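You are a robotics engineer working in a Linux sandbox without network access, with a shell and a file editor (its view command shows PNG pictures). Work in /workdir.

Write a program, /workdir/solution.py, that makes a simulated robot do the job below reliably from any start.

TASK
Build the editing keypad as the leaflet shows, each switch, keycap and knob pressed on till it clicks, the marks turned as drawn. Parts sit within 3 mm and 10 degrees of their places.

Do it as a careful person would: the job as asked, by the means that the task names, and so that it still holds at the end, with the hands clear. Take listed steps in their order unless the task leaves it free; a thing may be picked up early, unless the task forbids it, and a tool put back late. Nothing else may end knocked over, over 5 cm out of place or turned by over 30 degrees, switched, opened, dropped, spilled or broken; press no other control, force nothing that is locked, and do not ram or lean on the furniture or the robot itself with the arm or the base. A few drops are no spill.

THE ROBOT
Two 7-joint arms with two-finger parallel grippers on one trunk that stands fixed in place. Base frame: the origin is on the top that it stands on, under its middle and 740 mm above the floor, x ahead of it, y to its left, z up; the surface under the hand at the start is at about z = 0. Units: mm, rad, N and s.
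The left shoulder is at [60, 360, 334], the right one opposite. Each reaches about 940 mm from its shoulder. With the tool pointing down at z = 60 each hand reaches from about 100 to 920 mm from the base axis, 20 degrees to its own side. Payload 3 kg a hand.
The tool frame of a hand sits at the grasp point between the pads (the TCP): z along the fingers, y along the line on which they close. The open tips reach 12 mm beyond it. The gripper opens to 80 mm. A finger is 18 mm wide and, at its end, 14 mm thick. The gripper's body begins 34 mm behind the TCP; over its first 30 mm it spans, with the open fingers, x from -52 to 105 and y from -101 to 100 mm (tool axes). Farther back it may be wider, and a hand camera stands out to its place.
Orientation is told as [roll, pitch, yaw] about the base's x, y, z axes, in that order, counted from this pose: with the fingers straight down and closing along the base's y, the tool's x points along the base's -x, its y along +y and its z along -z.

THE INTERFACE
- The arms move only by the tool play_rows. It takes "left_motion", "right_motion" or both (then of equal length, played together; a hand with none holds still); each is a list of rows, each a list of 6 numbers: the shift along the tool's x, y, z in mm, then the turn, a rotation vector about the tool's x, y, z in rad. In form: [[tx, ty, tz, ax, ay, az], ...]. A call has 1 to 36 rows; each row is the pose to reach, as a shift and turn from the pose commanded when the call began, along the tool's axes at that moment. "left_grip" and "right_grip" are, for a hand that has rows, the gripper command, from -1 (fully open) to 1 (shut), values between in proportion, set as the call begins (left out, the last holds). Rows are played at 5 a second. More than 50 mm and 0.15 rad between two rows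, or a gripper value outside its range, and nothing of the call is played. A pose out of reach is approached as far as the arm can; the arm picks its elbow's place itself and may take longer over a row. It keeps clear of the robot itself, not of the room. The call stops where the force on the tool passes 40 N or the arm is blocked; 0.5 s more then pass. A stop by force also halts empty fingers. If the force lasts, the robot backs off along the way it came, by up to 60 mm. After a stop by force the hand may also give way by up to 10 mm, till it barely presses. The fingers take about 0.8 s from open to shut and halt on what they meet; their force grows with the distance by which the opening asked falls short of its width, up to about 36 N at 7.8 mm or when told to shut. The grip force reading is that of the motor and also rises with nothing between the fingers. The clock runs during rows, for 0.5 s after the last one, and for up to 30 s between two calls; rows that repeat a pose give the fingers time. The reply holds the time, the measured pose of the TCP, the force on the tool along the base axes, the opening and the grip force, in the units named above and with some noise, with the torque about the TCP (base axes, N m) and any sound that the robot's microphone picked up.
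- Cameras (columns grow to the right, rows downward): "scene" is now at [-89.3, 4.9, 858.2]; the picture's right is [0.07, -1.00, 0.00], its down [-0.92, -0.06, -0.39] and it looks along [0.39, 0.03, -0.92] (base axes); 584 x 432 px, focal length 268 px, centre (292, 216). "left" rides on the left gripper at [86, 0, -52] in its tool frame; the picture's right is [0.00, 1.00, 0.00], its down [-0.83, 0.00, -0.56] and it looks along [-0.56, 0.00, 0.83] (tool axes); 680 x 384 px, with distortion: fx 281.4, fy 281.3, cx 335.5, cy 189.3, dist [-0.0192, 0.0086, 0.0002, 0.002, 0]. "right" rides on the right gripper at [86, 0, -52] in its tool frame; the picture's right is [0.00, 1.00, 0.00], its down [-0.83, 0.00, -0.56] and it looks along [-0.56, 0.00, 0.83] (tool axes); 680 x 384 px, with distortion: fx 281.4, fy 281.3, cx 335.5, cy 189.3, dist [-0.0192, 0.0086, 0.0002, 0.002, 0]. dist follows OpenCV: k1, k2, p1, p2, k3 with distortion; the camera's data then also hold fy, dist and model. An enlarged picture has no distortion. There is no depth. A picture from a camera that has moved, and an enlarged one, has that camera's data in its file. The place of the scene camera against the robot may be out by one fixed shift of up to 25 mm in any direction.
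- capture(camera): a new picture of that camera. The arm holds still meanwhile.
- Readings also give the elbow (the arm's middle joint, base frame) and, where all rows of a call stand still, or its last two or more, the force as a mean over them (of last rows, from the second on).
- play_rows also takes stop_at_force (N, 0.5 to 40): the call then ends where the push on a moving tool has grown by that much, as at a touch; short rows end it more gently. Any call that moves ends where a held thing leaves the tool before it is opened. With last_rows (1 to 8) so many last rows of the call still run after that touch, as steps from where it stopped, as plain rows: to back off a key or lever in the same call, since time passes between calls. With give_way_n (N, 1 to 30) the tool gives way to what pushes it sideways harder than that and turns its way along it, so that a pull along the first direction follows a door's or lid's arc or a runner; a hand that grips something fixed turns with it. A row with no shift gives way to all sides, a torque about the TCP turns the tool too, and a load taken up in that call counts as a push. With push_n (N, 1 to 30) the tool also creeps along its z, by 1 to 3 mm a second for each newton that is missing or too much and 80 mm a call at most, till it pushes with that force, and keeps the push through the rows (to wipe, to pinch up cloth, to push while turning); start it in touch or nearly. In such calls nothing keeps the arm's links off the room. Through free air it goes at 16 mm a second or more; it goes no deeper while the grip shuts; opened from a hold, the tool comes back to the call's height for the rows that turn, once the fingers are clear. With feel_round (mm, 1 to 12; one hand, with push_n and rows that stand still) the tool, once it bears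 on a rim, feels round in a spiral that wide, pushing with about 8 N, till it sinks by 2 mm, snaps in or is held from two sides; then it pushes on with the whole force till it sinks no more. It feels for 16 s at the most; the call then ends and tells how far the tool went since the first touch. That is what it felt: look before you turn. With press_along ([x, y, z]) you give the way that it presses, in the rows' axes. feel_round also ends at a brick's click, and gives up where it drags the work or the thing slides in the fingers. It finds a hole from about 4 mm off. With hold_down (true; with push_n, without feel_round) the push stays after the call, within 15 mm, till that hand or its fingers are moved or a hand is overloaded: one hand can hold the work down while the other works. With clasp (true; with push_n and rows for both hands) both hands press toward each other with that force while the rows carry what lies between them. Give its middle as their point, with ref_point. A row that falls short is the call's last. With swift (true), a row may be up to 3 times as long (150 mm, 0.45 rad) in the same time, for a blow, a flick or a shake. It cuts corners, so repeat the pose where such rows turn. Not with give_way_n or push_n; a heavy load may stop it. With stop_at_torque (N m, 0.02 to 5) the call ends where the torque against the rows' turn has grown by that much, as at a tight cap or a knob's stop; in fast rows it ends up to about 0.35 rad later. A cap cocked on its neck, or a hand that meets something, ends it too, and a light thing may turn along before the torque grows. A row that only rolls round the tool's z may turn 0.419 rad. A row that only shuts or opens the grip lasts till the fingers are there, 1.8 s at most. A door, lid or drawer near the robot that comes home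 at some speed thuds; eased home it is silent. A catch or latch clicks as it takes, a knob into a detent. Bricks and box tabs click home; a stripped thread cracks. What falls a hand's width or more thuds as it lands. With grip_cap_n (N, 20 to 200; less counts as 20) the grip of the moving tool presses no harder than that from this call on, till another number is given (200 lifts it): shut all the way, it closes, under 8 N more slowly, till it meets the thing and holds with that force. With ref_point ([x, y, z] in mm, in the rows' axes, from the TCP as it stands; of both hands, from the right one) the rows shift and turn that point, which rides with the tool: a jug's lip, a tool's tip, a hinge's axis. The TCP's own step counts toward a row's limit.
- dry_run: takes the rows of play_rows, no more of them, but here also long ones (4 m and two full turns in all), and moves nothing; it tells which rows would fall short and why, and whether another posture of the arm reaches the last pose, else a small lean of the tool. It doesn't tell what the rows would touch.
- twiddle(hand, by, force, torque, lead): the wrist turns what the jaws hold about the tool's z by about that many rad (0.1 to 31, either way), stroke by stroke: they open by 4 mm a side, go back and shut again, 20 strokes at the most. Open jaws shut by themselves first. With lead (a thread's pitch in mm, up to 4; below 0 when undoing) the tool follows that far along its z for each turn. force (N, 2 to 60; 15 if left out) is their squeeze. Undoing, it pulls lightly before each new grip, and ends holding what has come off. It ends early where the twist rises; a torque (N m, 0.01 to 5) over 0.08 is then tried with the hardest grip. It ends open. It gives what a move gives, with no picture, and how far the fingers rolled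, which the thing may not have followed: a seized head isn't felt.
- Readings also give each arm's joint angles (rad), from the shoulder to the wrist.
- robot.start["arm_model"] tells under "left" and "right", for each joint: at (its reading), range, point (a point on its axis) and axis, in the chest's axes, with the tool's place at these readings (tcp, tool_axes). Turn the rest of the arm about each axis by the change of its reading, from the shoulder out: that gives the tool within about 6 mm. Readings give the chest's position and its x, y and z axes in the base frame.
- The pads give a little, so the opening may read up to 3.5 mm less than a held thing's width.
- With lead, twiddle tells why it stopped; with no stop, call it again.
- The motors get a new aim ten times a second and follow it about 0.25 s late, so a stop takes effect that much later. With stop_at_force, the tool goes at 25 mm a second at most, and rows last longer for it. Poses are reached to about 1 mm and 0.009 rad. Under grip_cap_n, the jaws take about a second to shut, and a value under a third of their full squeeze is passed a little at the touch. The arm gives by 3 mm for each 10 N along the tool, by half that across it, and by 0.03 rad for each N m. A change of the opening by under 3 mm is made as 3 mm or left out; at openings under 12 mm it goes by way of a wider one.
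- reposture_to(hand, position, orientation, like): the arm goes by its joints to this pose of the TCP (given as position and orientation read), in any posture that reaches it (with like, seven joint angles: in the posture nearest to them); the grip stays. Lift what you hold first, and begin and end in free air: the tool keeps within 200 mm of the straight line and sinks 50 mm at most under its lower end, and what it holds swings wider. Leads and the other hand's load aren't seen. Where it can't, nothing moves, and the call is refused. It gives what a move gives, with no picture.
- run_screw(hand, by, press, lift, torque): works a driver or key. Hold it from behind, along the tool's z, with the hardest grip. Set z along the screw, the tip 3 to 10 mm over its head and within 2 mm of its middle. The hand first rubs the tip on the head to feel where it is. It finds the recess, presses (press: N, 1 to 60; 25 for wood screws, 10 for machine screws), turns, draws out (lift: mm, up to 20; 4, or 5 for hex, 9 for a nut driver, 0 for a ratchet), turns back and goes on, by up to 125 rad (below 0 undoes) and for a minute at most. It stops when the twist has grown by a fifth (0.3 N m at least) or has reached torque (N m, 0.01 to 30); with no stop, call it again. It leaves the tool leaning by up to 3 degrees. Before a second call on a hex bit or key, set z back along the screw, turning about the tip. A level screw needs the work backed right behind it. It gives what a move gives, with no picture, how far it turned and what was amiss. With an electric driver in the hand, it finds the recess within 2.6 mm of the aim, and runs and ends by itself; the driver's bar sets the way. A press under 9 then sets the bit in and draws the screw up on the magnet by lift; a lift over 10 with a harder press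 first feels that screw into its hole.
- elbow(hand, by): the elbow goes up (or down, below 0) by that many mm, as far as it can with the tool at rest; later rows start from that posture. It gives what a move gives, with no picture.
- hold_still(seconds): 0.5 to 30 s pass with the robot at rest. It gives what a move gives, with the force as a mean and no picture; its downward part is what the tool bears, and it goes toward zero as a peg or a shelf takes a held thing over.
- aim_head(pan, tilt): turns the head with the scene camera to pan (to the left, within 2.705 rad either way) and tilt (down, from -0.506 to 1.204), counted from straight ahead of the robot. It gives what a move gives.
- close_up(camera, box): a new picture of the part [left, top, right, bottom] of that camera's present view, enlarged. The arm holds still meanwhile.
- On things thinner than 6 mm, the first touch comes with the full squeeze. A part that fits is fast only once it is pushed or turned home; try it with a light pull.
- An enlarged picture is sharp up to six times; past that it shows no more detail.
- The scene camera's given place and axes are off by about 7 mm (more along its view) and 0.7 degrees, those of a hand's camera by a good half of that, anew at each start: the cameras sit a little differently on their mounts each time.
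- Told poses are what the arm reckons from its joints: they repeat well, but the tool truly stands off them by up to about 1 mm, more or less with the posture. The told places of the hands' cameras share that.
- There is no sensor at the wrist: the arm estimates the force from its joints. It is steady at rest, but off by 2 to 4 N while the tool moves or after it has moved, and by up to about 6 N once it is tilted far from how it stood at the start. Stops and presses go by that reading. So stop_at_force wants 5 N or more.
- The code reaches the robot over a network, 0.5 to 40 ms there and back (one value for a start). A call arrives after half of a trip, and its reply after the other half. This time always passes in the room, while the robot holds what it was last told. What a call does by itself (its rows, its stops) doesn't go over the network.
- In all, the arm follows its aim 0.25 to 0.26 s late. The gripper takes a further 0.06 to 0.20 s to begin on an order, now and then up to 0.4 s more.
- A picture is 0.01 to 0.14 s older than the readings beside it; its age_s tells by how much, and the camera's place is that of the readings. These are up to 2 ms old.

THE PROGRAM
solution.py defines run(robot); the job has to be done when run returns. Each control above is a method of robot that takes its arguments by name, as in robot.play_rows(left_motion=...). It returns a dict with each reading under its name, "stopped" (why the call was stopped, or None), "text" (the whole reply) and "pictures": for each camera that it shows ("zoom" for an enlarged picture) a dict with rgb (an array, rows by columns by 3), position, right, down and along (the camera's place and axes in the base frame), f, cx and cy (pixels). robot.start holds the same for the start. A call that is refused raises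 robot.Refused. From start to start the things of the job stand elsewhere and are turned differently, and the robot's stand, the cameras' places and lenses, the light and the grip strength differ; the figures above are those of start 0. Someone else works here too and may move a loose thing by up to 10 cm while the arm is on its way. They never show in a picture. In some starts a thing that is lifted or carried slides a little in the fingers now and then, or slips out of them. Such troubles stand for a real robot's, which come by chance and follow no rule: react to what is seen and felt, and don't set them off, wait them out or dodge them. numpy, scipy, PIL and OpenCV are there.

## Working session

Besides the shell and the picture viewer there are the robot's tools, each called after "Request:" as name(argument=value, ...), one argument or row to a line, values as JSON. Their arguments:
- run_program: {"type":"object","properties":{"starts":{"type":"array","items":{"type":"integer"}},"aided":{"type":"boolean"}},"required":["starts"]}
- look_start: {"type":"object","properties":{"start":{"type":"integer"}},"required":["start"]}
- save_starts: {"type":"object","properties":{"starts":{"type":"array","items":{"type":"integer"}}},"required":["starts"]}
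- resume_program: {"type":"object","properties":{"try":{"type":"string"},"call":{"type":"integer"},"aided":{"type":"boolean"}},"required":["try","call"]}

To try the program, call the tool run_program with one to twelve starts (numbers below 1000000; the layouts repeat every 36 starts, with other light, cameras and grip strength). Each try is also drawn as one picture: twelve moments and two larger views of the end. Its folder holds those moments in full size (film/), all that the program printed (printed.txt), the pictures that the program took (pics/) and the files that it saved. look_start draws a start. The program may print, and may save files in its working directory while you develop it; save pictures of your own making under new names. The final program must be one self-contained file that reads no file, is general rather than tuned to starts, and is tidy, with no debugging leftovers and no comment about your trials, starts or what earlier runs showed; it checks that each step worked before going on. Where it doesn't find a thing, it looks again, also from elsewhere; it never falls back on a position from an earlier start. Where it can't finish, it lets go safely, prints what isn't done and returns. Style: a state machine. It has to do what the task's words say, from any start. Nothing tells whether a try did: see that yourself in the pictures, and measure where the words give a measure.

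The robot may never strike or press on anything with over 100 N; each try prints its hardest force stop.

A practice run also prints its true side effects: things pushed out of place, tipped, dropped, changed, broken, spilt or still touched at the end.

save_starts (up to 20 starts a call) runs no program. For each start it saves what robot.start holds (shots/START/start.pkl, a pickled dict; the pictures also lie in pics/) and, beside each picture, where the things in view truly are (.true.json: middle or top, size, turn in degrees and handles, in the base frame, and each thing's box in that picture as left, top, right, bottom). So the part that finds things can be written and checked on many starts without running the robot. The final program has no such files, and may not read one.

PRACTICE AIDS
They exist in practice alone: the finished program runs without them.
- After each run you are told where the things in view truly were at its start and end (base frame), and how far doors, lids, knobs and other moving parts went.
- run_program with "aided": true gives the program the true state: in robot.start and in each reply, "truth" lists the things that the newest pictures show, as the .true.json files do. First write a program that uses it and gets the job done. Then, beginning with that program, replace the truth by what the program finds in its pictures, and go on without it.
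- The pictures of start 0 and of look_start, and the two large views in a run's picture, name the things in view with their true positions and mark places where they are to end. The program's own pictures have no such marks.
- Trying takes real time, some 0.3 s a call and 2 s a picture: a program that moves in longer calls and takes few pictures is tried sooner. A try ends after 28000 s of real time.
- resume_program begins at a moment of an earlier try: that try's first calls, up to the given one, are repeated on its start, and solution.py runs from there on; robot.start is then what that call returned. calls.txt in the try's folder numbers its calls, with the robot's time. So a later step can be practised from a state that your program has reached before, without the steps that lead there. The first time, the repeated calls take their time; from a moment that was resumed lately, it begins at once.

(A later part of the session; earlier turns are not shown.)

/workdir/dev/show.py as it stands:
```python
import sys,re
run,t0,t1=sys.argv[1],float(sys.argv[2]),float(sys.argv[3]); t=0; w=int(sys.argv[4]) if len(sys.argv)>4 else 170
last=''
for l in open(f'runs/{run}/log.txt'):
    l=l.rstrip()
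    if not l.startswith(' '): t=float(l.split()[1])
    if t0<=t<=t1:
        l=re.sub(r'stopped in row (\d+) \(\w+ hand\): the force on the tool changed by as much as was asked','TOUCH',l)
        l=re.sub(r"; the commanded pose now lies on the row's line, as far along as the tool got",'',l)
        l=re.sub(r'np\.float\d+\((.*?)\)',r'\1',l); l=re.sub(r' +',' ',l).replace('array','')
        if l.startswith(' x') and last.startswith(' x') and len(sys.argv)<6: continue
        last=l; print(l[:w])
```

```bash
cd /workdir && python dev/show.py 032_start110 600 720 200 | head -70; echo ======; python dev/show.py 032_start120 0 420 200 | head -80
```

```text
approach 601.20
 seen [ 0.08 0.28 -0. ] 1.00
take 604.10
 creep [-0.04 -0.09 -0.4 ] [-0.11 0.11 0.15]
 gripped 0.70 17.00
carry 609.30
aim 612.70
 held [-0.03 -0.16 -0.36] [-0.03 0.02 0.65] 1.00 1.00 [ 0.19 -0.16 13.64]
 case [331.09 155.08 0.36] 85.90 [0.82 0.58 0.08]
 creep [0.23 0.41 0.1 ] [ 0.29 -0. -0.04]
press 615.90
 . right 617.70 TOUCH None [308.2 135.1 46.2] [ 2.5 -1.2 0.8] 17.00
 touch 2.70 False 5.20
 . right 620.40 TOUCH snap [308. 135.3 44.3] [ 4.2 -0.8 0.6] 17.00
 push 4.60 True [ 4.2 -0.8 0.6]
check 622.60
 after [-0.74 0.07 -0. ] 0.02 1.00
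choose 622.60
 JOB left blue keycap [171.59 284.82 15.81 -1.29 0.85] -> None [259.83 -12.35 15.81 4.64 0.85] 1
approach 634.40
 seen [-0.6 0.15 0. ] 0.91
take 638.10
 creep [-0.7 -0.47 0.19] [0.44 0.06 0.07]
 gripped 0.09 0.00
lose 647.10
choose 647.10
search 647.10
 case [330.59 154.66 0.29] 86.20 [-0.5 -0.42 -0.07]
 suspects [(1.0, 146, 280, 5)]
choose 651.50
 JOB left purple keycap [236.09 112.14 13.3 -0.29 0. ] -> None [260. -10. 13.3 3.08 0. ] 1
approach 651.50
 seen [-0.33 -0.25 -0. ] 1.00
take 656.10
 creep [-0.66 -0.89 -0.1 ] [ 0.4 0.29 -0.23]
 gripped 0.00 17.00
carry 661.10
set_down 667.70
 creep [-0.7 -0.4 0.3] [-0.29 -0.23 -0.33]
 set down [258.85 -10.87 5.71] [('purple keycap', ([259.13, -10.26, -0. ]))]
choose 674.80
 JOB left purple keycap [259.13 -10.26 13.3 4.65 0. ] -> purple keycap [311.51 184.24 48.49 4.65 0. ] 1
approach 674.80
 seen [ 0.19 -0.44 -0. ] 1.00
take 678.20
 creep [-0.72 -0.29 0. ] [ 0.29 -0.23 -0.03]
 gripped 0.00 17.00
carry 683.20
aim 687.20
 held [-0.95 0.31 -0.42] [0.07 0.01 0.43] 1.00 1.00 [-0.66 0.31 12.87]
 case [330.31 154.92 0.57] 86.09 [-0.28 0.25 0.27]
 creep [-0.22 0.05 -0.44] [ 0.4 -0.17 -0.13]
press 690.50
 . left 692.40 TOUCH None [311.2 184.4 45.9] [0.3 0. 1.5] 17.00
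 touch 2.44 False 5.20
 . left 694.30 TOUCH snap [311. 185. 43.8] [-0.8 0.7 3.6] 17.00
 push 4.54 True [-0.8 0.7 3.6]
check 697.00
 after [ 1.24 0.07 -0. ] -0.24 1.00
choose 697.00
 stuck blue keycap [161.14 306.46 5.4 ] 0
survey 697.00
 case [329.93 155.69 1.1 ] 85.97 [-0.38 0.77 0.53]
 parts [('knob', 211, -169), ('blue ', 161, 306), ('knob', 280, 306)] []
choose 707.60
 stuck blue keycap [161.33 306.16 5.4 ] 0
survey 707.60
 case [330. 155.63 1.14] 85.96 [ 0.06 -0.06 0.04]
 parts [('knob', 211, -169), ('blue ', 161, 306), ('knob', 280, 306)] []
choose 707.60
======
clear_view 0.00
find_case 8.00
 case [136.39 195.02 4.98] -110.79 [ 6.39 -18.32 4.98]
 case [138.25 196.57 4.82] -110.86 [ 1.86 1.55 -0.16]
 case [137.01 197.42 4.1 ] -110.86 [-1.24 0.85 -0.72]
 case [136.07 193.15 4.44] -110.85 [-0.94 -4.27 0.34]
 case [137.86 192.77 5.15] -111.01 [ 1.78 -0.38 0.72]
 case [140.15 193.96 4.79] -110.95 [ 2.29 1.19 -0.36]
 agreed [1.0, 1.0, 0.95, 0.99, 0.99, 0.89]
 fix right 6 [-2.34 -2.5 4.31] [0.14 0.13 0.01] [138.2 194.71 -0.33] -110.76 0.02 True
 case [138.13 194.7 -0.29] -110.72 [-0.07 -0.01 0.05]
 case [138.09 194.67 -0.33] -110.80 [-0.04 -0.02 -0.04]
 case [138.61 194.75 -0.52] -110.86 [ 0.52 0.08 -0.19]
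 case [138.26 194.69 -0.3 ] -110.75 [-0.35 -0.07 0.22]
 case [138.27 194.58 -0.05] -110.94 [ 0.01 -0.1 0.25]
 case [138.27 194.7 -0.3 ] -110.89 [-0.01 0.12 -0.25]
 agreed [1.0, 1.0, 0.95, 0.99, 0.99, 0.88]
 fix right 6 [-2.34 -2.49 4.3 ] [0.14 0.13 0.01] [138.2 194.71 -0.33] -110.76 0.02 True
 case [138.02 194.66 -0.56] -110.76 [-0.18 -0.05 -0.23]
 x right [330. 0. 200. 0. 0.] 1 row 1, 2, 3, 4, 5, 6, 7, 8 (row 1: the arm would meet the other arm; short by 33.0 mm and 0.506 rad; another posture of the arm reaches the last pose)
 ASTRAY [-3.52 -0.48 19.19 0.01 0. 0. ] [ 0.17 0.66 1.3 2.24 -1.01 0.81 -2.12] {'stopped': None, 'right hand out of reach, approached as far as the arm can': 'row 1 (row 1: the arm would meet the othe
 agreed [1.0]
 scene -478.00 [13.24 -6.01 2.92] [0.08 0.33 0.03] leaflet [402.82 145.38 0. ] -0.76
survey 43.20
 case [138.23 194.77 -0.91] -110.73 [ 0.21 0.11 -0.35]
 parts [('red k', 255, -128), ('purpl', 184, -160), ('pink ', 35, -115), ('blue ', 268, 114), ('black', 204, -56), ('yello', 256, 158), ('orang', 4, 90), ('switc', 256, 236), ('switc', 203, 328), ('wh
choose 43.20
search 43.20
 x right [138.23 194.77 169.09 4.23 0.15] 1 row 6, 7, 8 (row 6: the arm would meet the robot's body; short by 9.0 mm and 1.344 rad; no clear posture reaches the last pose from here; it does with
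 case [138.34 194.77 -0.53] -110.76 [ 0.11 -0.01 0.38]
 suspects []
 x right [245. 350. 135. 0.56 0.15] 1 row 3, 4 (row 3: the arm would meet the other arm; short by 60.0 mm and 0.105 rad; no clear posture reaches the last pose from here; it does with the
choose 69.30
search 69.30
 x right [138.34 194.77 169.47 4.23 0.15] 1 row 6, 7, 8 (row 6: the arm would meet the robot's body; short by 9.0 mm and 1.361 rad; no clear posture reaches the last pose from here; it does with
 case [138.2 194.69 -0.4 ] -110.75 [-0.14 -0.07 0.13]
 suspects []
 x right [245. 350. 135. 0.56 0.15] 3 row 7, 8 (row 7: the arm would meet the other arm; short by 109.0 mm and 0.0 rad; no clear posture reaches the last pose from here; it does with the t
 case [140.84 191.85 -5.05] -110.21 [ 2.64 -2.85 -4.65]
 case [137.45 195.7 -3.47] -110.20 [-3.4 3.85 1.58]
 case [139.94 194. -4.55] -110.43 [ 2.5 -1.69 -1.08]
 case [136.31 187.9 -4.58] -110.36 [-3.63 -6.1 -0.03]
 case [132.79 192.03 -4.17] -110.16 [-3.52 4.12 0.41]
 agreed [0.66, 0.99, 0.98, 1.0, 0.93]
 fix left 5 [-1.41 1.08 -4.58] [ 0.14 -0.55 0.09] [137.09 192.6 0.08] -110.70 0.06 True
 case [137.14 192.75 -0.42] -110.59 [ 0.06 0.15 -0.5 ]
 case [137.08 192.5 0.21] -110.59 [-0.07 -0.26 0.63]
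 case [137.08 192.58 0.41] -110.58 [0.01 0.09 0.2 ]
 case [136.94 192.45 0.08] -110.72 [-0.14 -0.14 -0.32]
 case [137.01 192.37 0.19] -110.53 [ 0.07 -0.08 0.11]
 agreed [0.65, 0.99, 0.98, 1.0, 0.93]
 fix left 5 [-1.41 1.08 -4.58] [ 0.14 -0.55 0.09] [137.08 192.6 0.08] -110.70 0.06 True
 x left [245. 400. 135. 0.24 0.6 ] 3 row 1, 2, 3, 4, 5, 6, 7, 8, 9, 10, 11, 12, 13 (row 1: joint 2, 7 at its end (1 is at the shoulder); short by 101.0 mm and 0.0 rad; another posture of
 suspects [(0.18, 224, 396, 8), (0.11, 356, 372, 8), (0.05, 192, 396, 8), (0.05, 208, 312, 8), (0.04, 228, 440, 8), (0.04, 280, 364, 8)]
 odd 0.18541287
 odd 0.1836634
 odd 0.18058208
 examined [224. 396. 8.] [221. 402. -1.] [('switch', ([220.35, 399.47, 3.09]), -5.7, 125, 0.19)]
 suspects [(0.19, 129, 156, 34), (0.15, 129, 288, 34), (0.13, 217, 284, 8), (0.12, 37, 272, 8), (0.12, 61, 260, 8), (0.11, 61, 268, 8)]
 odd 0.07838853
 odd 0.09642729
 odd 0.021153908
 examined [129.08 156.6 34. ] [147.08 168.6 19. ] [('switch', ([146.58, 161.53, 23.85]), 14.1, 31, 0.28)]
 case [138.15 194.84 -0.87] -110.73 [ 1.06 2.24 -0.95]
 parts [('red k', 255, -128), ('purpl', 184, -160), ('pink ', 35, -115), ('blue ', 268, 115), ('black', 204, -56), ('yello', 256, 158), ('orang', 4, 90), ('switc', 256, 236), ('switc', 203, 328), ('wh
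 suspects [(0.15, 149, -400, 8), (0.14, 152, 414, 8), (0.14, 95, 18, 8), (0.13, 36, -33, 8), (0.12, 50, -269, 8), (0.12, 87, -21, 8)]
 suspects [(0.54, 100, 464, 8), (0.18, 220, 404, 8), (0.15, 216, 292, 8), (0.08, 208, 336, 8), (0.07, 224, 444, 8), (0.07, 188, 396, 8)]
choose 190.60
 JOB left blue keycap [268.21 115.01 13.3 -0.42 0. ] -> None [280. 40. 13.3 -1.93 0. ] 1
approach 199.70
 seen [ 0.24 -0.06 -0. ] 1.00
take 201.80
 creep [ 0.45 -0.55 0.1 ] [ 0.11 -0.4 -0.23]
 gripped 0.10 17.20
carry 206.70
set_down 211.10
 creep [ 0. -0.2 0.3] [-0.4 -0.28 -0.43]
 . left 216.20 TOUCH None [280.5 39.3 13.4] [2.9 0.9 0.7] 17.20
 set down [280.77 39.9 5.4 ] [('blue keycap', ([279.63, 39.49, -0. ]))]
choose 218.60Exception ignored on flushing sys.stdout:
BrokenPipeError: [Errno 32] Broken pipe
```

View /workdir/runs/032_start110/film.png

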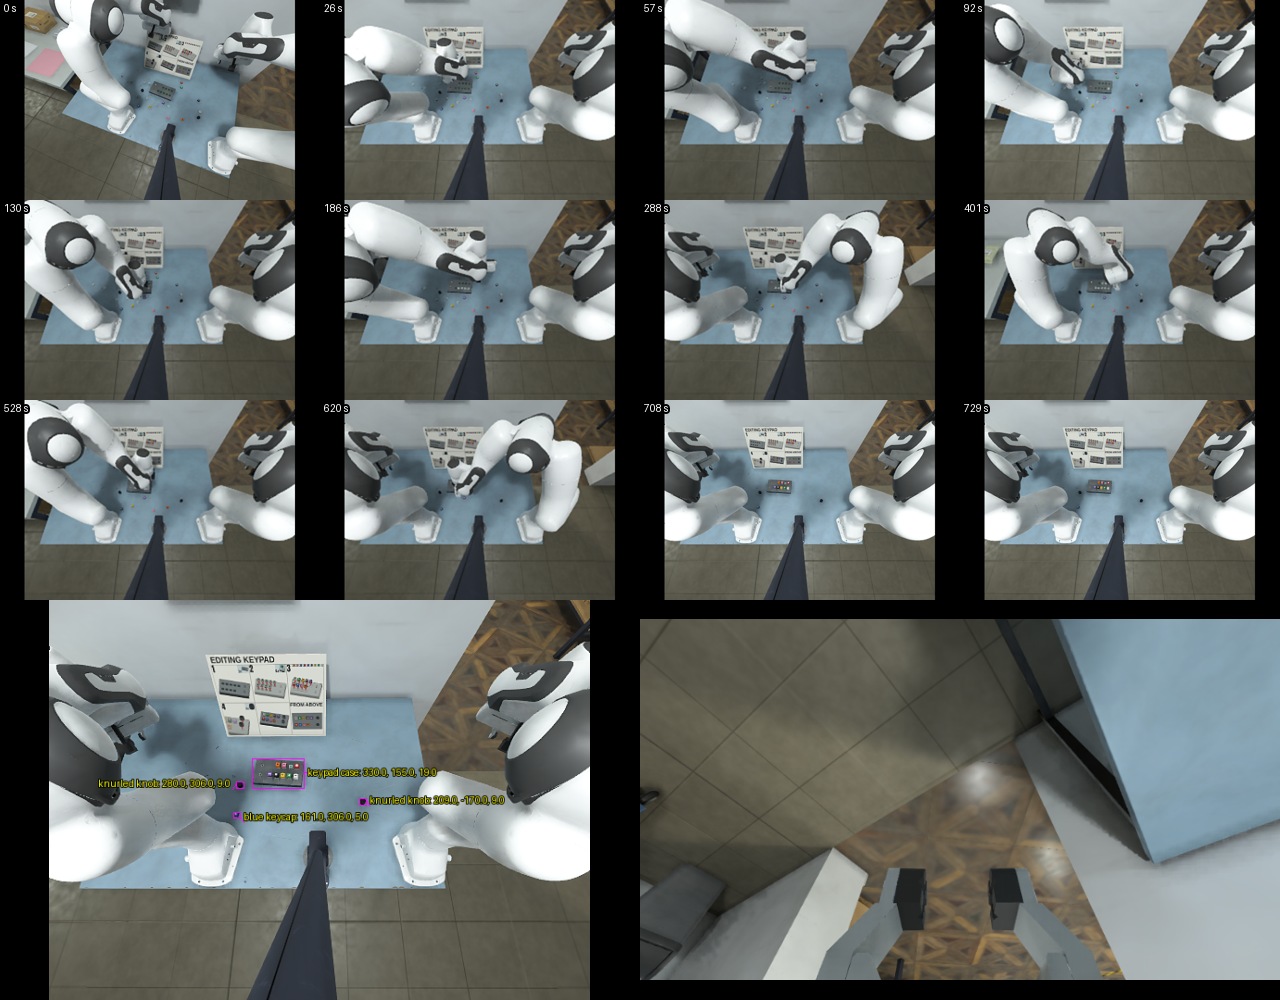

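```bash
cd /workdir && grep -n "parts \[" runs/032_start110/log.txt | cut -c1-700; python dev/show.py 032_start110 622 652 260 all | head -60; cat src/70_plans.py
```

```text
23:    parts [('knob', 211, -169), ('orang', 160, -62), ('pink ', 136, 41), ('yello', 172, 199), ('blue ', 147, 280), ('switc', 220, 325), ('switc', 200, 159), ('white', 259, -172), ('black', 349, -143), ('purpl', 236, 112), ('switc', 225, 63), ('knob', 280, 306), ('switc', 359, 317), ('switc', 230, 242), ('switc', 365, 278), ('switc', 322, 434), ('switc', 350, 530), ('red k', 462, 26), ('green', 417, 15), ('switc', 407, 308)] []
432:    parts [('knob', 211, -169), ('blue ', 161, 306), ('knob', 280, 306)] []
437:    parts [('knob', 211, -169), ('blue ', 161, 306), ('knob', 280, 306)] []
442:    parts [('knob', 211, -169), ('blue ', 161, 306), ('knob', 280, 306)] []
check 622.60
 after [-0.74 0.07 -0. ] 0.02 1.00
choose 622.60
 JOB left blue keycap [171.59 284.82 15.81 -1.29 0.85] -> None [259.83 -12.35 15.81 4.64 0.85] 1
approach 634.40
 seen [-0.6 0.15 0. ] 0.91
take 638.10
 creep [-0.7 -0.47 0.19] [0.44 0.06 0.07]
 gripped 0.09 0.00
lose 647.10
choose 647.10
search 647.10
 case [330.59 154.66 0.29] 86.20 [-0.5 -0.42 -0.07]
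 suspects [(1.0, 146, 280, 5)]
choose 651.50
 JOB left purple keycap [236.09 112.14 13.3 -0.29 0. ] -> None [260. -10. 13.3 3.08 0. ] 1
approach 651.50
 seen [-0.33 -0.25 -0. ] 1.00


# ---------------------------------------------------------------- plans

PLAY = 7.5  # how much wider than a part the fingers open for it
PITCHES = (-0.5, 0.85)  # beyond these the camera or the back of the hand meets the table
# Ways to lean the hand: its pitch; how far the fingers lap over the part's middle; and how far the hand stays
# to one side, as a share of what the open fingers allow, so that one of them sweeps the part in.
LEANS = [(0, 9, 0), (0, 5, 0), (0, 13, 0), (-0.3, 6, 0), (0.35, 6, 0), (0.6, 5, 0)]
LEANS += itertools.product((-0.5, 0.85, 0.95), (5, 2.5), (0, 0.5, -0.5, 1, -1))
SKEWS = (0, 0.2, -0.2, 0.4, -0.4, 0.6, -0.6)


class Grip:
    """A way to take something: the tool's stance, the thing's width between the fingers, and how far it lies
    from their middle. They open to `gape` to take it, and to `opening` to let it go."""

    def __init__(self, at, width, aside=0.0, awkwardness=0.0):
        self.at, self.width, self.aside, self.awkwardness = at, width, aside, awkwardness
        self.opening, self.gape = width + PLAY, width + PLAY + 2 * abs(aside)

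    def holding(self, pose):
        """Where a thing that lies at this pose will be in the tool's axes once the fingers have shut."""
        return (pose_of(self.at).inverse() @ pose).moved((0, -self.aside, 0))


def finger_edge(pitch, height):
    """How far the fingers of a leaning hand reach ahead of the tool's origin, this high over their lowest corner."""
    sine, cosine = np.sin(abs(pitch)), np.cos(pitch)
    return TIPS * sine - 9 * cosine + min(height / max(sine, 0.01), 18) * cosine


def grips(points, yaws, tips, skews=(0,), leans=LEANS):
    """Grips on the body that the points span, with the tool at about one of these yaws and the finger tips
    at one of these heights; the upright and square ones first."""
    found, middle = [], (points.min(0) + points.max(0)) / 2
    for yaw, skew in itertools.product(yaws, skews):
        ahead, across = turn((0, 0, yaw + skew))[:2, :2].T
        width = np.ptp(points[:, :2] @ across)
        for (pitch, lap, side), z in itertools.product(leans, tips):
            aside, height = side * (80 - PLAY - width) / 2, z + TIPS * np.cos(pitch) + 9 * abs(np.sin(pitch))
            short = (finger_edge(pitch, max(middle[2] - z, 2)) - lap) * (-1 if pitch < 0 else 1)
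            awkwardness = abs(pitch) + 2 * abs(skew) + 0.01 * (lap - 9) ** 2 + 0.5 * abs(side) + 0.15 * abs(z - tips[0])
            at = stance((*middle[:2] + short * ahead - aside * across, height), yaw + skew, pitch)
            found.append(Grip(at, width, aside, awkwardness))
    return sorted(found, key=lambda grip: grip.awkwardness)


def part_grips(part, plain=False):
    """Grips that close on two opposite sides of a part, however it lies; if `plain`, only upright, square ones."""
    kind, axes = part.kind, part.pose.R.T
    if kind.period:
        sides = [axis for axis in axes if abs(axis[2]) < 0.72]
    else:
        sides = disc(1)[:12] if abs(axes[2, 2]) > 0.9 else [np.cross(axes[2], UP), axes[2]]
    yaws = [np.arctan2(side[1], side[0]) + flip for side in sides for flip in (QUARTER, -QUARTER)]
    if plain:
        return grips(part.pose(kind.points), yaws, [kind.tips], leans=LEANS[:1])
    points = part.pose(kind.points)
    tips = np.arange(part.bottom + (0.8 if part.standing else 1.2), points[:, 2].max() - 6, 2.5)
    return grips(points, yaws, tips[:3] if part.standing else tips, SKEWS if len(sides) < 3 else (0,))


class Job:
    """One carry: the arm takes the part with this grip to the stance `goal`, over a slot or on a free spot.
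    Without a part, it slides the case by its shafts. Of the jobs of two arms, the one of less `cost` is preferred."""

    def __init__(self, part, grip, goal, slot=None, cost=0.0):
        self.part, self.grip, self.goal, self.slot, self.cost = part, grip, goal, slot, cost
        self.held = part and grip.holding(part.pose)
        self.way, self.tries = None, 0

    def follow(self, part):
        """Moves the grip to where a standing part has been seen to be."""
        shift, yaw = part.pose.p - self.part.pose.p, part.pose.yaw - self.part.pose.yaw
        yaw = wrap(yaw, part.kind.period) if part.kind.period and self.slot else 0
        self.grip.at = self.grip.at + np.r_[shift[:2], 0, yaw, 0]
        self.part = part


class Planner:
    """Finds ways and jobs for one arm that keep clear of the bench and that the arm can reach."""

    def __init__(self, arm, bench):
        self.arm, self.bench = arm, bench
        self.setbacks = []  # the stances in which something went wrong

    def mistrust(self, at):
        return sum(np.linalg.norm((at - bad)[:2]) < 12 and abs(wrap(at[3] - bad[3])) + abs(at[4] - bad[4]) < 0.25
                   for bad in self.setbacks)

    def reaches(self, at, strain=55.0):
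        """Whether a stance lies within the span of the arm and the turn of its wrist, with at most this strain,
        and keeps the forearm well over the bench."""
        wrist = self.arm.wrist(at)
        return (np.linalg.norm(wrist) < 700 - 70 * abs(at[4]) and wrist[2] + SHOULDER_Z > 105
                and abs(self.arm.twist(at)) < 2.75 and self.arm.strain(hover(at)) < strain and self.mistrust(at) < 2)

    def fits(self, at, opening, spare=None, strain=55.0):
        return self.reaches(at, strain) and self.bench.room(at, opening, spare) > 0

    def easiest(self, stances):
        """Those of the stances that the open hand fits in; first the ones that don't strain the arm."""
        return sorted((at for at in stances if self.fits(at, 80)), key=lambda at: max(0, self.arm.strain(at)))

    def way(self, goal, before=()):
        """Waypoints to above `goal`, from where the arm is or from the end of the path `before`; or None."""
        arm, over = self.arm, hover(goal)
        start = before[-1] if before else arm.at
        hub = np.r_[arm.ready[:2], max(start[2], over[2])]
        swing = np.linspace(*[(arm.bearing(at), arm.wound(at)[3]) for at in (start, over)], 5)
        paths = [[over], [np.r_[hub, start[3:]], np.r_[hub, goal[3:]], over],
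                 [arm.porch(bearing, yaw, 150) for bearing, yaw in swing] + [over]]
        paths += [[arm.swung(backed(at, 15), bearing) for bearing, _ in swing] + [over] for at in (start, over) if at[4]]
        traces = [[start] + arm.trace(path, 30, 0.2, start) for path in paths]
        least = min(0, self.bench.room(start, 40) - 1)
        for path, trace in sorted(zip(paths, traces), key=lambda pair: max(0, *map(arm.strain, pair[1])) // 15):
            if all(self.bench.room(at, 40) > least for at in trace):
                trouble = arm.trouble([*before, *path, goal])
                if trouble: log("      x", arm.side, goal, len(path), str(trouble)[:150])  #DBG
                if not trouble:
                    return path
        return None

    def viewpoints(self, point, height):
        """Stances at this height from which the hand's camera sees a point well, each from another side."""
        arm, choices, sides = self.arm, [], []
        offsets = at_height(grid((-150, -150), (150, 150), 25), height - point[2])
        for turned, pitch in itertools.product((0, -1.9, 1.5, -1, 0.8, -2.8), (0.15, 0.6, -0.2)):
            yaw = arm.bearing(point) + arm.sign * turned
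            camera = tool_pose(point, yaw, pitch) @ arm.mount
            x, y, z = camera.inverse()(point - offsets).T
            for offset in offsets[(np.abs(x) < 0.7 * z) & (y > -0.4 * z) & (y < 0.15 * z)]:
                at, side = stance(point + offset, yaw, pitch), camera.p + offset - point
                cost = np.linalg.norm(offset[:2]) / 60 + 0.1 * abs(turned) + 2 * abs(pitch - 0.15)
                choices.append((cost + max(0, arm.strain(at)) / 20, at, side / np.linalg.norm(side)))
        for _, at, side in sorted(choices, key=lambda choice: choice[0]):
            if all(side @ other < 0.82 for other in sides) and self.fits(at, 80):
                sides.append(side)
                yield at

    def over_slot(self, slot, case, margin=0.0):
        """The stances in which the fingers can bring a part into a slot: they close across the rows."""
        position = case((*slot.home.p[:2], slot.rim + slot.kind.tips + TIPS))
        stances = [stance(position, case.yaw + yaw) for yaw in (0, np.pi)]
        return [at for at in stances if self.reaches(at, -margin) and self.bench.hand_room(at, 30) > margin]

    def fitting(self, slots):
        """Jobs that take a standing part straight to one of these slots, the handiest first."""
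        arm, case, choices = self.arm, self.bench.case, []
        takes = [(part, grip) for part in self.bench.parts if part.standing and part.kind.group == slots[0].kind.group
                 for grip in part_grips(part, plain=True) if self.fits(grip.at, grip.gape, part, 15)]
        for rank, slot in enumerate(slots):
            for goal, (part, grip) in itertools.product(self.over_slot(slot, case), takes):
                yaw, period = part.pose.yaw + goal[3] - grip.at[3], part.kind.period
                if part.kind is slot.kind and (not period or abs(wrap(yaw - case.yaw, period)) < 0.1):
                    turns = np.abs(np.diff([arm.wound(at)[3] for at in (arm.at, grip.at, goal)])).sum()
                    cost = (rank + turns + 0.3 * abs(arm.twist(goal)) + np.linalg.norm((grip.at - goal)[:2]) / 200
                            + 5 * (self.mistrust(grip.at) + self.mistrust(goal)))
                    choices.append((cost, Job(part, grip, goal, slot)))
        return [job for _, job in sorted(choices, key=lambda choice: choice[0])]

    def landings(self, part, held, opening, pitch, spots):
        """Stances of this pitch that set a held part on one of the spots; best are those that are easy for
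        the wrist and leave the part turned as it is to sit."""
        found = []
        for rank, spot in enumerate(spots):
            for yaw in self.bench.case.yaw + np.arange(4) * QUARTER:
                tool = tool_pose((0, 0, 0), yaw, pitch)
                lowest = min((tool @ held)(part.kind.points)[:, 2].min(), tool(hand_points(opening))[:, 2].min() - 0.5)
                at = stance((*spot - (tool @ held)(part.kind.middle)[:2], -lowest), yaw, pitch)
                if self.fits(at, opening + 4, part, 0):
                    askew = abs(wrap((tool @ held).yaw - self.bench.case.yaw, part.kind.period or 1e-3)) > 0.8
                    found.append((abs(self.arm.twist(at)) + 0.7 * rank + 2 * askew, at))
        return [at for _, at in sorted(found, key=lambda entry: entry[0])]

    def shifting(self, part, spots):
        """Jobs that bring a part to one of these spots, and as far toward upright as the hand can roll it."""
        choices, across = [], max(0, -self.arm.sign * part.middle[1] - 150) / 200
        for grip in part_grips(part):
            axis = pose_of(grip.at).R.T @ part.pose.R[:, 2]
            pitch = np.clip(np.arctan2(axis[0], -axis[2]), *PITCHES) if abs(axis[1]) < 0.8 else grip.at[4]
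            tilt = np.arccos(np.clip(tool_pose((0, 0, 0), 0, pitch).R[2] @ axis, -1, 1))
            strain = max(0, self.arm.strain(hover(grip.at)))
            choices.append((grip.awkwardness + 3 * tilt + 2 * self.mistrust(grip.at) + strain / 30, grip, pitch))
        for cost, grip, pitch in sorted(choices, key=lambda choice: choice[0]):
            if self.fits(grip.at, grip.gape, part):
                for goal in self.landings(part, grip.holding(part.pose), grip.opening, pitch, spots)[:2]:
                    yield Job(part, grip, goal, cost=cost + across)

    def sliding(self, target):
        """Jobs that slide the case to this pose by both its shafts, or else by one."""
        case, leans = self.bench.case, [lean for lean in LEANS if not lean[2]]
        ends = [case(at_height(disc(3, 8) + spot, SHAFT_Z - 4)) for spot in SHAFTS]
        choices = grips(np.vstack(ends), (case.yaw, case.yaw + np.pi), [PLATE_Z + 5], leans=leans)
        for end in ends:
            choices += grips(end, np.arange(12) * np.pi / 6, [PLATE_Z + 5], leans=leans)
        for grip in choices:
            grip.opening = grip.gape = grip.gape + 5
            goal = stance_of(target @ case.inverse() @ pose_of(grip.at))
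            if self.fits(grip.at, grip.gape) and self.reaches(goal) and self.bench.hand_room(goal, grip.gape) > 0:
                yield Job(None, grip, goal)

    def first_possible(self, jobs):
        """The first of the jobs for which the arm has a way to the thing and on to the goal."""
        ways, refusals = {}, collections.Counter()
        for job in itertools.islice(jobs, 400):
            at, goal = job.grip.at.tobytes(), job.goal.tobytes()
            if refusals[goal] < 2 and len(ways) < 60:
                job.way = ways[at] = ways[at] if at in ways else self.way(job.grip.at)
                if job.way and self.way(job.goal, job.way + [job.grip.at, job.way[-1]]):
                    return job
                refusals[goal] += bool(job.way)
                if job.way and job.slot:
                    self.setbacks.append(job.goal)
        return None
```

```bash
cd /workdir && cat src/60_bench.py src/20_kit.py
```

```text
# ---------------------------------------------------------------- the bench

ARM_FOOT = prism(np.vstack([disc(75), rectangle(-155, 9, -96, 96)]), -1, SHOULDER_Z)
MAST = prism(disc(52), -1, 800)
# The robot keeps its hands out of a barrel round the base of each arm: heights, and the radius at each.
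KEEP_OUT = (15, 33, 70, 130), (80, 96, 97, 91)


def clearances(points, things):
    """By how much the points clear each of these low (solid, pose) pairs."""
    low = points[points[:, 2] < 66]
    for body, pose in things:
        near = low[np.linalg.norm(low - pose(body.middle), axis=1) < body.radius + 3]
        yield body.gap(pose.inverse()(near)) - 0.7 if len(near) else np.inf


class Bench:
    """What is known of the things on the table, and how much room they leave."""

    def __init__(self, shoulders):
        self.slots, self.parts, self.case, self.leaflet = make_slots(), [], None, None
        self.feet = [(ARM_FOOT, np.r_[shoulder, 0]) for shoulder in shoulders] + [(MAST, np.zeros(3))]
        self.posts = [(shoulder, 100.0) for shoulder in shoulders] + [(np.zeros(2), 50.0)]
        self.barrels = [shoulder + (6.5, -6 * np.sign(shoulder[1])) for shoulder in shoulders]
        self.leaflet_margin, self.right_edge = 45.0, TABLE_AREA[0, 1]

    @property
    def wall(self):
        return self.leaflet.p[0] + LEAFLET_DEPTH if self.leaflet else TABLE_AREA[1, 0]

    def keypad(self):
        """The case and all that is on it, as (solid, pose) pairs."""
        return ([(body, self.case) for body in (CASE_BODY, *SHAFT_BODIES)]
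                + [(slot.kind.body, self.case @ slot.home) for slot in self.slots if slot.filled])

    def screens(self):
        return self.keypad() + [(LEAFLET_BODY, self.leaflet)] * bool(self.leaflet)

    def solids(self):
        """All known things, as (solid, pose) pairs; the case itself comes first."""
        return self.screens() + [(part.kind.body, part.pose) for part in self.parts]

    def vacant(self, points):
        """Those of the points that could be the middle of a part."""
        gaps = [solid.gaps(pose.inverse()(points)) for solid, pose in self.solids()]
        return points[np.min(gaps + [points[:, 2]], 0) > 1.5]

    def supports(self, part):
        """Whether there is something under a part that it can rest on."""
        over_case = CASE_BODY.gap(self.case.inverse()([part.middle * (1, 1, 0) + UP])) < 8
        return -2.5 < part.bottom < (46 if over_case else 3)

    def middle_of(self, slot):
        return (self.case @ slot.home)(slot.kind.middle)

    def sits_in(self, part, slot):
        off = np.abs(part.pose.p - self.case(slot.home.p))
        return part.kind is slot.kind and part.pose.R[2, 2] > 0.98 and np.all(off < (6, 6, 2))

    def shows(self, view, slot):
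        """Whether a view shows the part of a slot in its place, with its mark turned the right way."""
        marks, home = slot.kind.shape.marks, self.case @ slot.home
        pose, edges = fit([view], Shape([], marks) if marks else slot.kind.shape, home,
                          np.array([2, 2, 0.05, 1e-5, 1e-5, 0.1]), (4, 2, 1, 0.5))
        log("    after", home.step_to(pose)[:3], float(np.degrees(home.step_to(pose)[5])), agreement(edges, pose, bool(marks)))  #DBG
        return agreement(edges, pose, bool(marks)) > 0.6 and apart(home, pose, 20) < 5

    def oddness(self, view, centre, half, slack):
        eye = self.case.inverse()(view.camera.p)
        walls = [wall for wall in CASE_WALLS if (eye - wall.middle)[:2] @ wall.middle[:2] > 0]
        known = self.solids()[1:] + [(detail, self.case) for detail in walls + CASE_DETAILS]
        return Oddness(view, centre, half, known, slack)

    def suspects(self, view, centre, half, slack=2.0):
        """(strength, point) wherever the view shows what may be an unknown part, on the table or on the case."""
        points = at_height(grid(centre[:2] - half, centre[:2] + half, 4), 8)
        points = points[self.on_table(points)]
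        points[CASE_BODY.gaps(self.case.inverse()(points)) < 0, 2] += PLATE_Z + 2
        points = points[~view.hidden(points, [(CASE_BODY, self.case)])]
        strengths, found = self.oddness(view, np.r_[centre[:2], 8], np.add(half, 25), slack).at(points), []
        while len(points) and strengths.max() > 0.03:
            found.append((strengths.max(), points[strengths.argmax()]))
            strengths[np.linalg.norm(points - found[-1][1], axis=1) < 25] = 0
        return found + self.covered(view)

    def covered(self, view):
        """(strength, point) at each socket where the view fails to show the hole, or the mark of what sits in it."""
        shape = case_shape(self.slots)
        case = view.inside(view.project(self.case.p)) and fit_case(view, shape, [self.case], 2.0, 0.005)
        if not case:
            return []
        edges = Edges(view, shape, case)
        edges.measure(case, 0.8)
        marks = [edges.marked & edges.in_view & np.all(np.abs(edges.points[:, :2] - spot) < 10, 1) for spot in SOCKETS]
        return [(0.7 - edges.support(case, mark), case(edges.points[mark].mean(0) + 6 * UP))
                for mark in marks if mark.sum() > 11]

    def add(self, found):
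        """Takes in new sightings. They replace what was known at their places, and of the same keycap."""
        def outdates(new, old):
            return np.linalg.norm(old.middle - new.middle) < 14 or new.kind is old.kind and new.kind in KEYCAPS

        self.parts = found + [old for old in self.parts if not any(outdates(new, old) for new in found)]

    def forget(self, part):
        self.parts = [other for other in self.parts if other is not part]

    def note(self, view, centre, half):
        """Takes in the standing parts that a view shows within `half` of `centre`, and returns them."""
        found = [part for part in find_parts(view, centre, half) if self.on_table(part.pose.p)
                 and not view.hidden(part.pose([(0, 0, part.kind.face)]), self.screens() + view.screens, 3.0)[0]]
        self.add(found)
        return found

    def recognise(self, view, part):
        """A standing part as a view shows it now, or None if it is gone."""
        found = [new for new in self.note(view, part.middle, (45, 45))
                 if new.kind is part.kind and np.linalg.norm(new.middle - part.middle) < 14]
        if not found:
            pose, edges = fit([view], part.kind.shape, part.pose, reaches=(2.5, 1.2, 0.6, 0.5))
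            found = [new for new in [Part(part.kind, pose, likeness(part.kind, pose, edges))] if borne_out(new, view)]
            self.add(found)
        return found[0] if found else None

    def on_table(self, points):
        """Which of the points lie over the table, and not over the robot."""
        points = points[..., :2]
        low, high = (TABLE_AREA[0, 0], self.right_edge + 20), (self.wall - 20, self.right_edge + TABLE_WIDTH - 60)
        return np.all([np.all((points > low) & (points < high), -1)]
                      + [np.linalg.norm(points - post, axis=-1) > 0.9 * radius for post, radius in self.posts], 0)

    def fixed_room(self, points):
        """By how much the points clear the table, the robot, the leaflet and the walls behind and to the left."""
        gaps = [points[:, 2].min(), self.right_edge + TABLE_WIDTH + 50 - points[:, 1].max()]
        gaps += [foot.gap(points - place) for foot, place in self.feet]
        radii = np.interp(points[:, 2], *KEEP_OUT)
        gaps += [(np.linalg.norm(points[:, :2] - barrel, axis=1) - radii).min() for barrel in self.barrels]
        if self.leaflet:
            gaps.append(LEAFLET_BODY.gap(self.leaflet.inverse()(points)) - self.leaflet_margin)
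            gaps.append(self.wall - points[:, 0].max() - self.leaflet_margin)
        return min(gaps)

    def hand_room(self, at, opening):
        """By how much the hand in a stance clears the fixed things."""
        return self.fixed_room(pose_of(at)(hand_points(opening)))

    def room(self, at, opening, spare=None):
        """By how much the hand clears everything in a stance and on its way down to it. With a part to `spare`,
        that doesn't count, and there has to be nothing else between the fingers."""
        gap = self.hand_room(at, opening)
        if gap < -1:
            return gap
        points = sweep(at, opening, bool(spare))
        things = self.keypad() + [(part.kind.body, part.pose) for part in self.parts if part is not spare]
        return min(self.fixed_room(points), *clearances(points, things))

    def blockers(self, points, spare):
        """The loose parts, but for one to `spare`, that any of these points would meet."""
        others = [part for part in self.parts if part is not spare]
        gaps = clearances(points, [(part.kind.body, part.pose) for part in others])
        return [part for part, gap in zip(others, gaps) if gap < 0]

    def free_spots(self, spare, cases=()):
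        """A few places for a part with plenty of room round them, in easy reach of both arms, best first.
        `cases` are further poses of the case to keep away from."""
        spots = grid((180, -260), (420, 300), 10)
        gaps = [(np.linalg.norm(spots - post, axis=1) - 2 * radius - 120) / 4 for post, radius in self.posts]
        gaps += [np.linalg.norm(spots - part.middle[:2], axis=1) - 48 for part in self.parts if part is not spare]
        gaps += [CASE_BODY.gaps(case.inverse()(at_height(spots, 1))) - 60 for case in (self.case, *cases)]
        if self.leaflet:
            gaps.append(LEAFLET_BODY.gaps(self.leaflet.inverse()(at_height(spots, 1))) - 85)
        merit = np.minimum(np.min(gaps, 0), 8) - 0.02 * np.linalg.norm(spots - spare.middle[:2], axis=1)
        chosen = []
        for spot in spots[np.argsort(-merit)]:
            if all(np.linalg.norm(spot - other) > 60 for other in chosen):
                chosen.append(spot)
            if len(chosen) == 4:
                return chosen

    def neighbours(self, parts):
        return [other for other in self.parts
                if other not in parts and any(np.linalg.norm(other.middle - part.middle) < 45 for part in parts)]

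    def case_places(self):
        """Other poses on the table that the case could be slid to, the least different first."""
        steps = grid((-90, -90, -0.45), (90, 90, 0.45), (15, 15, 0.15))
        for x, y, yaw in sorted(steps, key=lambda step: np.linalg.norm(step * (1, 1, 100)))[1:]:
            case = Pose.flat(*self.case.p + (x, y, 0), self.case.yaw + yaw)
            if self.fixed_room(case(at_height(grid(-CASE_HALF, CASE_HALF, 20), PLATE_Z))) > 10:
                yield case

    def in_the_way(self, case):
        """The loose parts that the case would meet on its way to this pose."""
        step = self.case.step_to(case)
        poses = [self.case.nudged(share * step) for share in (0.25, 0.5, 0.75, 1)]
        return [part for part in self.parts if any(CASE_BODY.gap(pose.inverse()([part.middle])) < 20 for pose in poses)]

    def empty_slots(self):
        return [slot for slot in self.slots if not slot.filled]

    def next_slots(self):
        """The empty slots of the first step of the leaflet that isn't done."""
        empty = self.empty_slots()
        return [slot for slot in empty if slot.kind.group == empty[0].kind.group]

    def missing(self):
        """The kinds of the parts that are needed and not known, one entry for each such part."""
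        needed = collections.Counter(slot.kind for slot in self.empty_slots())
        return list((needed - collections.Counter(part.kind for part in self.parts)).elements())
# ---------------------------------------------------------------- the kit

DARKER, LIGHTER, TEALER, ANY = np.full(3, -0.58), np.full(3, 0.58), np.array([-0.95, -0.2, -0.2]), np.zeros(3)


class Shape:
    """What a camera sees of a thing: convex solids; flat marks, each a counter-clockwise outline with
    the way the colour changes on entering it (`contrast` is that for the solids); and covers, solids that
    only hide what lies behind them. A shape that is `turned` looks the same from all round its z axis."""

    def __init__(self, solids=(), marks=(), covers=(), spacing=0.5, contrast=ANY, turned=False):
        self.solids, self.marks, self.covers = list(solids), list(marks), list(covers)
        self.spacing, self.contrast, self.turned = spacing, contrast, turned


class Kind:
    """A kind of part: its shape, the turn after which it looks the same, and the colours of body and mark."""

    def __init__(self, name, group, shape, period, colours):
        self.name, self.group, self.shape, self.period = name, group, shape, period
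        self.colours = np.array(colours, float)
        self.face, self.top, self.width, self.tips = SIZES[group]
        self.points, self.middle = np.vstack([solid.points for solid in shape.solids]), self.top / 2 * UP
        self.blank = shape if group == "switch" else Shape(shape.solids, [UNDERSIDES[group]], turned=shape.turned)
        self.body = prism(square(self.width / 2) if period else disc(self.width / 2, 16), 0, self.top)


# Heights over the underside of a part's marked face and its top, its width, and where the finger tips hold it.
SIZES = {"switch": (12.0, 15.7, 15.7, 3.3), "keycap": (10.8, 10.8, 18.3, 0.8), "knob": (17.8, 17.8, 22.4, 4.0)}
UNDERSIDES = {"keycap": (at_height(square(2.2)[::-1], 0), DARKER), "knob": (at_height(disc(3.2, 12)[::-1], 0), DARKER)}
WHITE, INK = (255, 255, 255), (45, 43, 43)


def keycap(name, colours, quarters, *marks):
    body = Solid((rounded(9.15, 1.2), 0), (rounded(9.15, 1.2), 3.35), (rounded(7.6, 1.8), 10), (rounded(6.8, 1.3), 10.5))
    contrast = LIGHTER if colours[1] is WHITE else DARKER
    shape = Shape([body], [(at_height(np.array(mark, float), 10.8), contrast) for mark in marks])
    return Kind(name + " keycap", "keycap", shape, quarters * QUARTER, colours)


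ARROWS = [np.array([(x, -3.22), (x + 4.93, 0), (x, 3.22)]) for x in (-4.93, 0)]
PLUS = [np.array([(4.45, -1.14), (4.45, 1.14), (1.14, 1.14)]) @ turn((0, 0, k * QUARTER))[:2, :2].T for k in range(4)]
# The keycaps in the leaflet's order, with their marks as drawn when the shafts are on the right.
KEYCAPS = [
    keycap("white", ((226, 228, 227), INK), 4, *[-arrow for arrow in ARROWS]),
    keycap("green", ((76, 148, 91), WHITE), 4, [(-3.2, -4.3), (4.5, 0), (-3.2, 4.3)]),
    keycap("yellow", ((231, 197, 72), INK), 2, rectangle(1, 3.35, -3.85, 3.85), rectangle(-3.35, -1, -3.85, 3.85)),
    keycap("black", ((52, 54, 56), WHITE), 1, square(3.43)),
    keycap("purple", ((116, 86, 157), WHITE), 4, *ARROWS),
    keycap("red", ((180, 62, 60), WHITE), 1, disc(3.93)),
    keycap("blue", ((60, 108, 183), WHITE), 1, np.vstack(PLUS)),
    keycap("pink", ((229, 150, 174), INK), 2, rectangle(-4.4, 4.4, -1.12, 1.12)),
    keycap("orange", ((218, 126, 61), INK), 1, disc(4.55, 4)),
]
SWITCH = Kind("switch", "switch", Shape(
    [Solid((rounded(5.4, 0.4), 0), (rounded(6.9, 0.5), 1.75), (rounded(6.9, 0.5), 5.22)),
     Solid((rounded(7.85, 0.7), 5.22), (rounded(7.85, 0.7), 6.25), (rounded(7.04, 0.7), 10.3), (rounded(5.67, 0.7), 11.9)),
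     prism(rectangle(-2.03, 2.03, -0.66, 0.66), 11.9, 15.7), prism(rectangle(-0.66, 0.66, -2.03, 2.03), 11.9, 15.7)],
    [(at_height(square(3.44), 11.95), TEALER)]), QUARTER, ((190, 200, 201), (40, 135, 128)))
KNOB = Kind("knob", "knob", Shape(
    [Solid((disc(10.55), 0), (disc(11.1), 1.5), (disc(11.1), 16), (disc(10.15), 17.8))], contrast=DARKER, turned=True),
    None, ((45, 47, 52), (45, 47, 52)))
KINDS = [SWITCH, KNOB] + KEYCAPS

# The case's frame lies on the table under its middle, x toward the shafts, y toward the longer row.
CASE_HALF = np.array([94.8, 52.4])
PLATE_Z, SHAFT_Z, SOCKET_PITCH = 24.0, 38.0, 25.0
SOCKETS = np.array([(-71.75 + SOCKET_PITCH * i, y) for y, count in ((21, 5), (-23, 4)) for i in range(count)], float)
SHAFTS = np.array([(67.25, 21), (67.25, -23)])
SOCKET_HALF = 7.13
CASE_RIM = rectangle(-CASE_HALF[0], CASE_HALF[0], -CASE_HALF[1], CASE_HALF[1])
CASE_BODY = prism(CASE_RIM, 0, PLATE_Z)
KEYPAD_BODY = prism(CASE_RIM * 1.04, 0, 45)  # with room for all that goes on the case
CASE_WALLS = [prism(np.vstack([square(0.2) + CASE_RIM[k - end] for end in (0, 1)]), 0, PLATE_Z) for k in range(4)]
CASE_DETAILS = [prism(outline, PLATE_Z - 0.5, PLATE_Z) for outline in (
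    *(square(SOCKET_HALF) + spot for spot in SOCKETS),
    *(square(2.5) + screw for screw in rectangle(-89, 89, -46.5, 46.5)),
    rectangle(-76, -37, -47, -40.5))]  # the maker's name
SHAFT_BODIES = [Solid((disc(6.2, 8) + spot, PLATE_Z), (disc(3.2, 8) + spot, SHAFT_Z)) for spot in SHAFTS]


class Slot:
    """The place of one part on the case. `rim` and `seat` are the heights of the part's underside
    when it first meets what it goes on, and when it has clicked home."""

    def __init__(self, name, kind, spot, rim, seat):
        self.name, self.kind, self.rim, self.home = name, kind, rim, Pose((*spot, seat))
        half = kind.width / 2 - 0.3
        self.cover = Solid((square(half) + spot, PLATE_Z), (square(half - 1.5) + spot, seat + kind.face - 0.6))
        self.filled = False


def make_slots():
    """The leaflet's steps: all switches, then all keycaps, then the knobs."""
    return ([Slot(f"switch {i + 1}", SWITCH, spot, PLATE_Z, 19.15) for i, spot in enumerate(SOCKETS)]
            + [Slot(kind.name, kind, spot, 34.9, 31.2) for kind, spot in zip(KEYCAPS, SOCKETS)]
            + [Slot(f"knob {i + 1}", KNOB, spot, SHAFT_Z, 26.2) for i, spot in enumerate(SHAFTS)])


def case_shape(slots):
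    """The case with the parts that are on it so far."""
    marks = [(at_height(CASE_RIM, PLATE_Z), ANY)]
    for spot, switch, cap in zip(SOCKETS, slots, slots[len(SOCKETS):]):
        top = cap if cap.filled else switch
        if top.filled:
            marks += [(top.home(outline), contrast) for outline, contrast in top.kind.shape.marks]
        else:
            marks.append((at_height(square(SOCKET_HALF) + spot, PLATE_Z), DARKER))
    return Shape([], marks, [slot.cover for slot in slots if slot.filled], spacing=1.2)


# The leaflet's frame lies on the table at the middle of its foot, x toward its back, where the wall is.
LEAFLET_HALF, LEAFLET_DEPTH, LEAFLET_HEIGHT = 210.0, 192.0, 265.0
LEAFLET = Shape([], [(np.array([(0, LEAFLET_HALF, 0), (0, -LEAFLET_HALF, 0), (LEAFLET_DEPTH, -LEAFLET_HALF, LEAFLET_HEIGHT),
                                (LEAFLET_DEPTH, LEAFLET_HALF, LEAFLET_HEIGHT)]), LIGHTER)], spacing=8.0)
LEAFLET_BODY = Solid((rectangle(0, LEAFLET_DEPTH + 30, -LEAFLET_HALF, LEAFLET_HALF), 0),
                     (rectangle(LEAFLET_DEPTH, LEAFLET_DEPTH + 30, -LEAFLET_HALF, LEAFLET_HALF), LEAFLET_HEIGHT))
```

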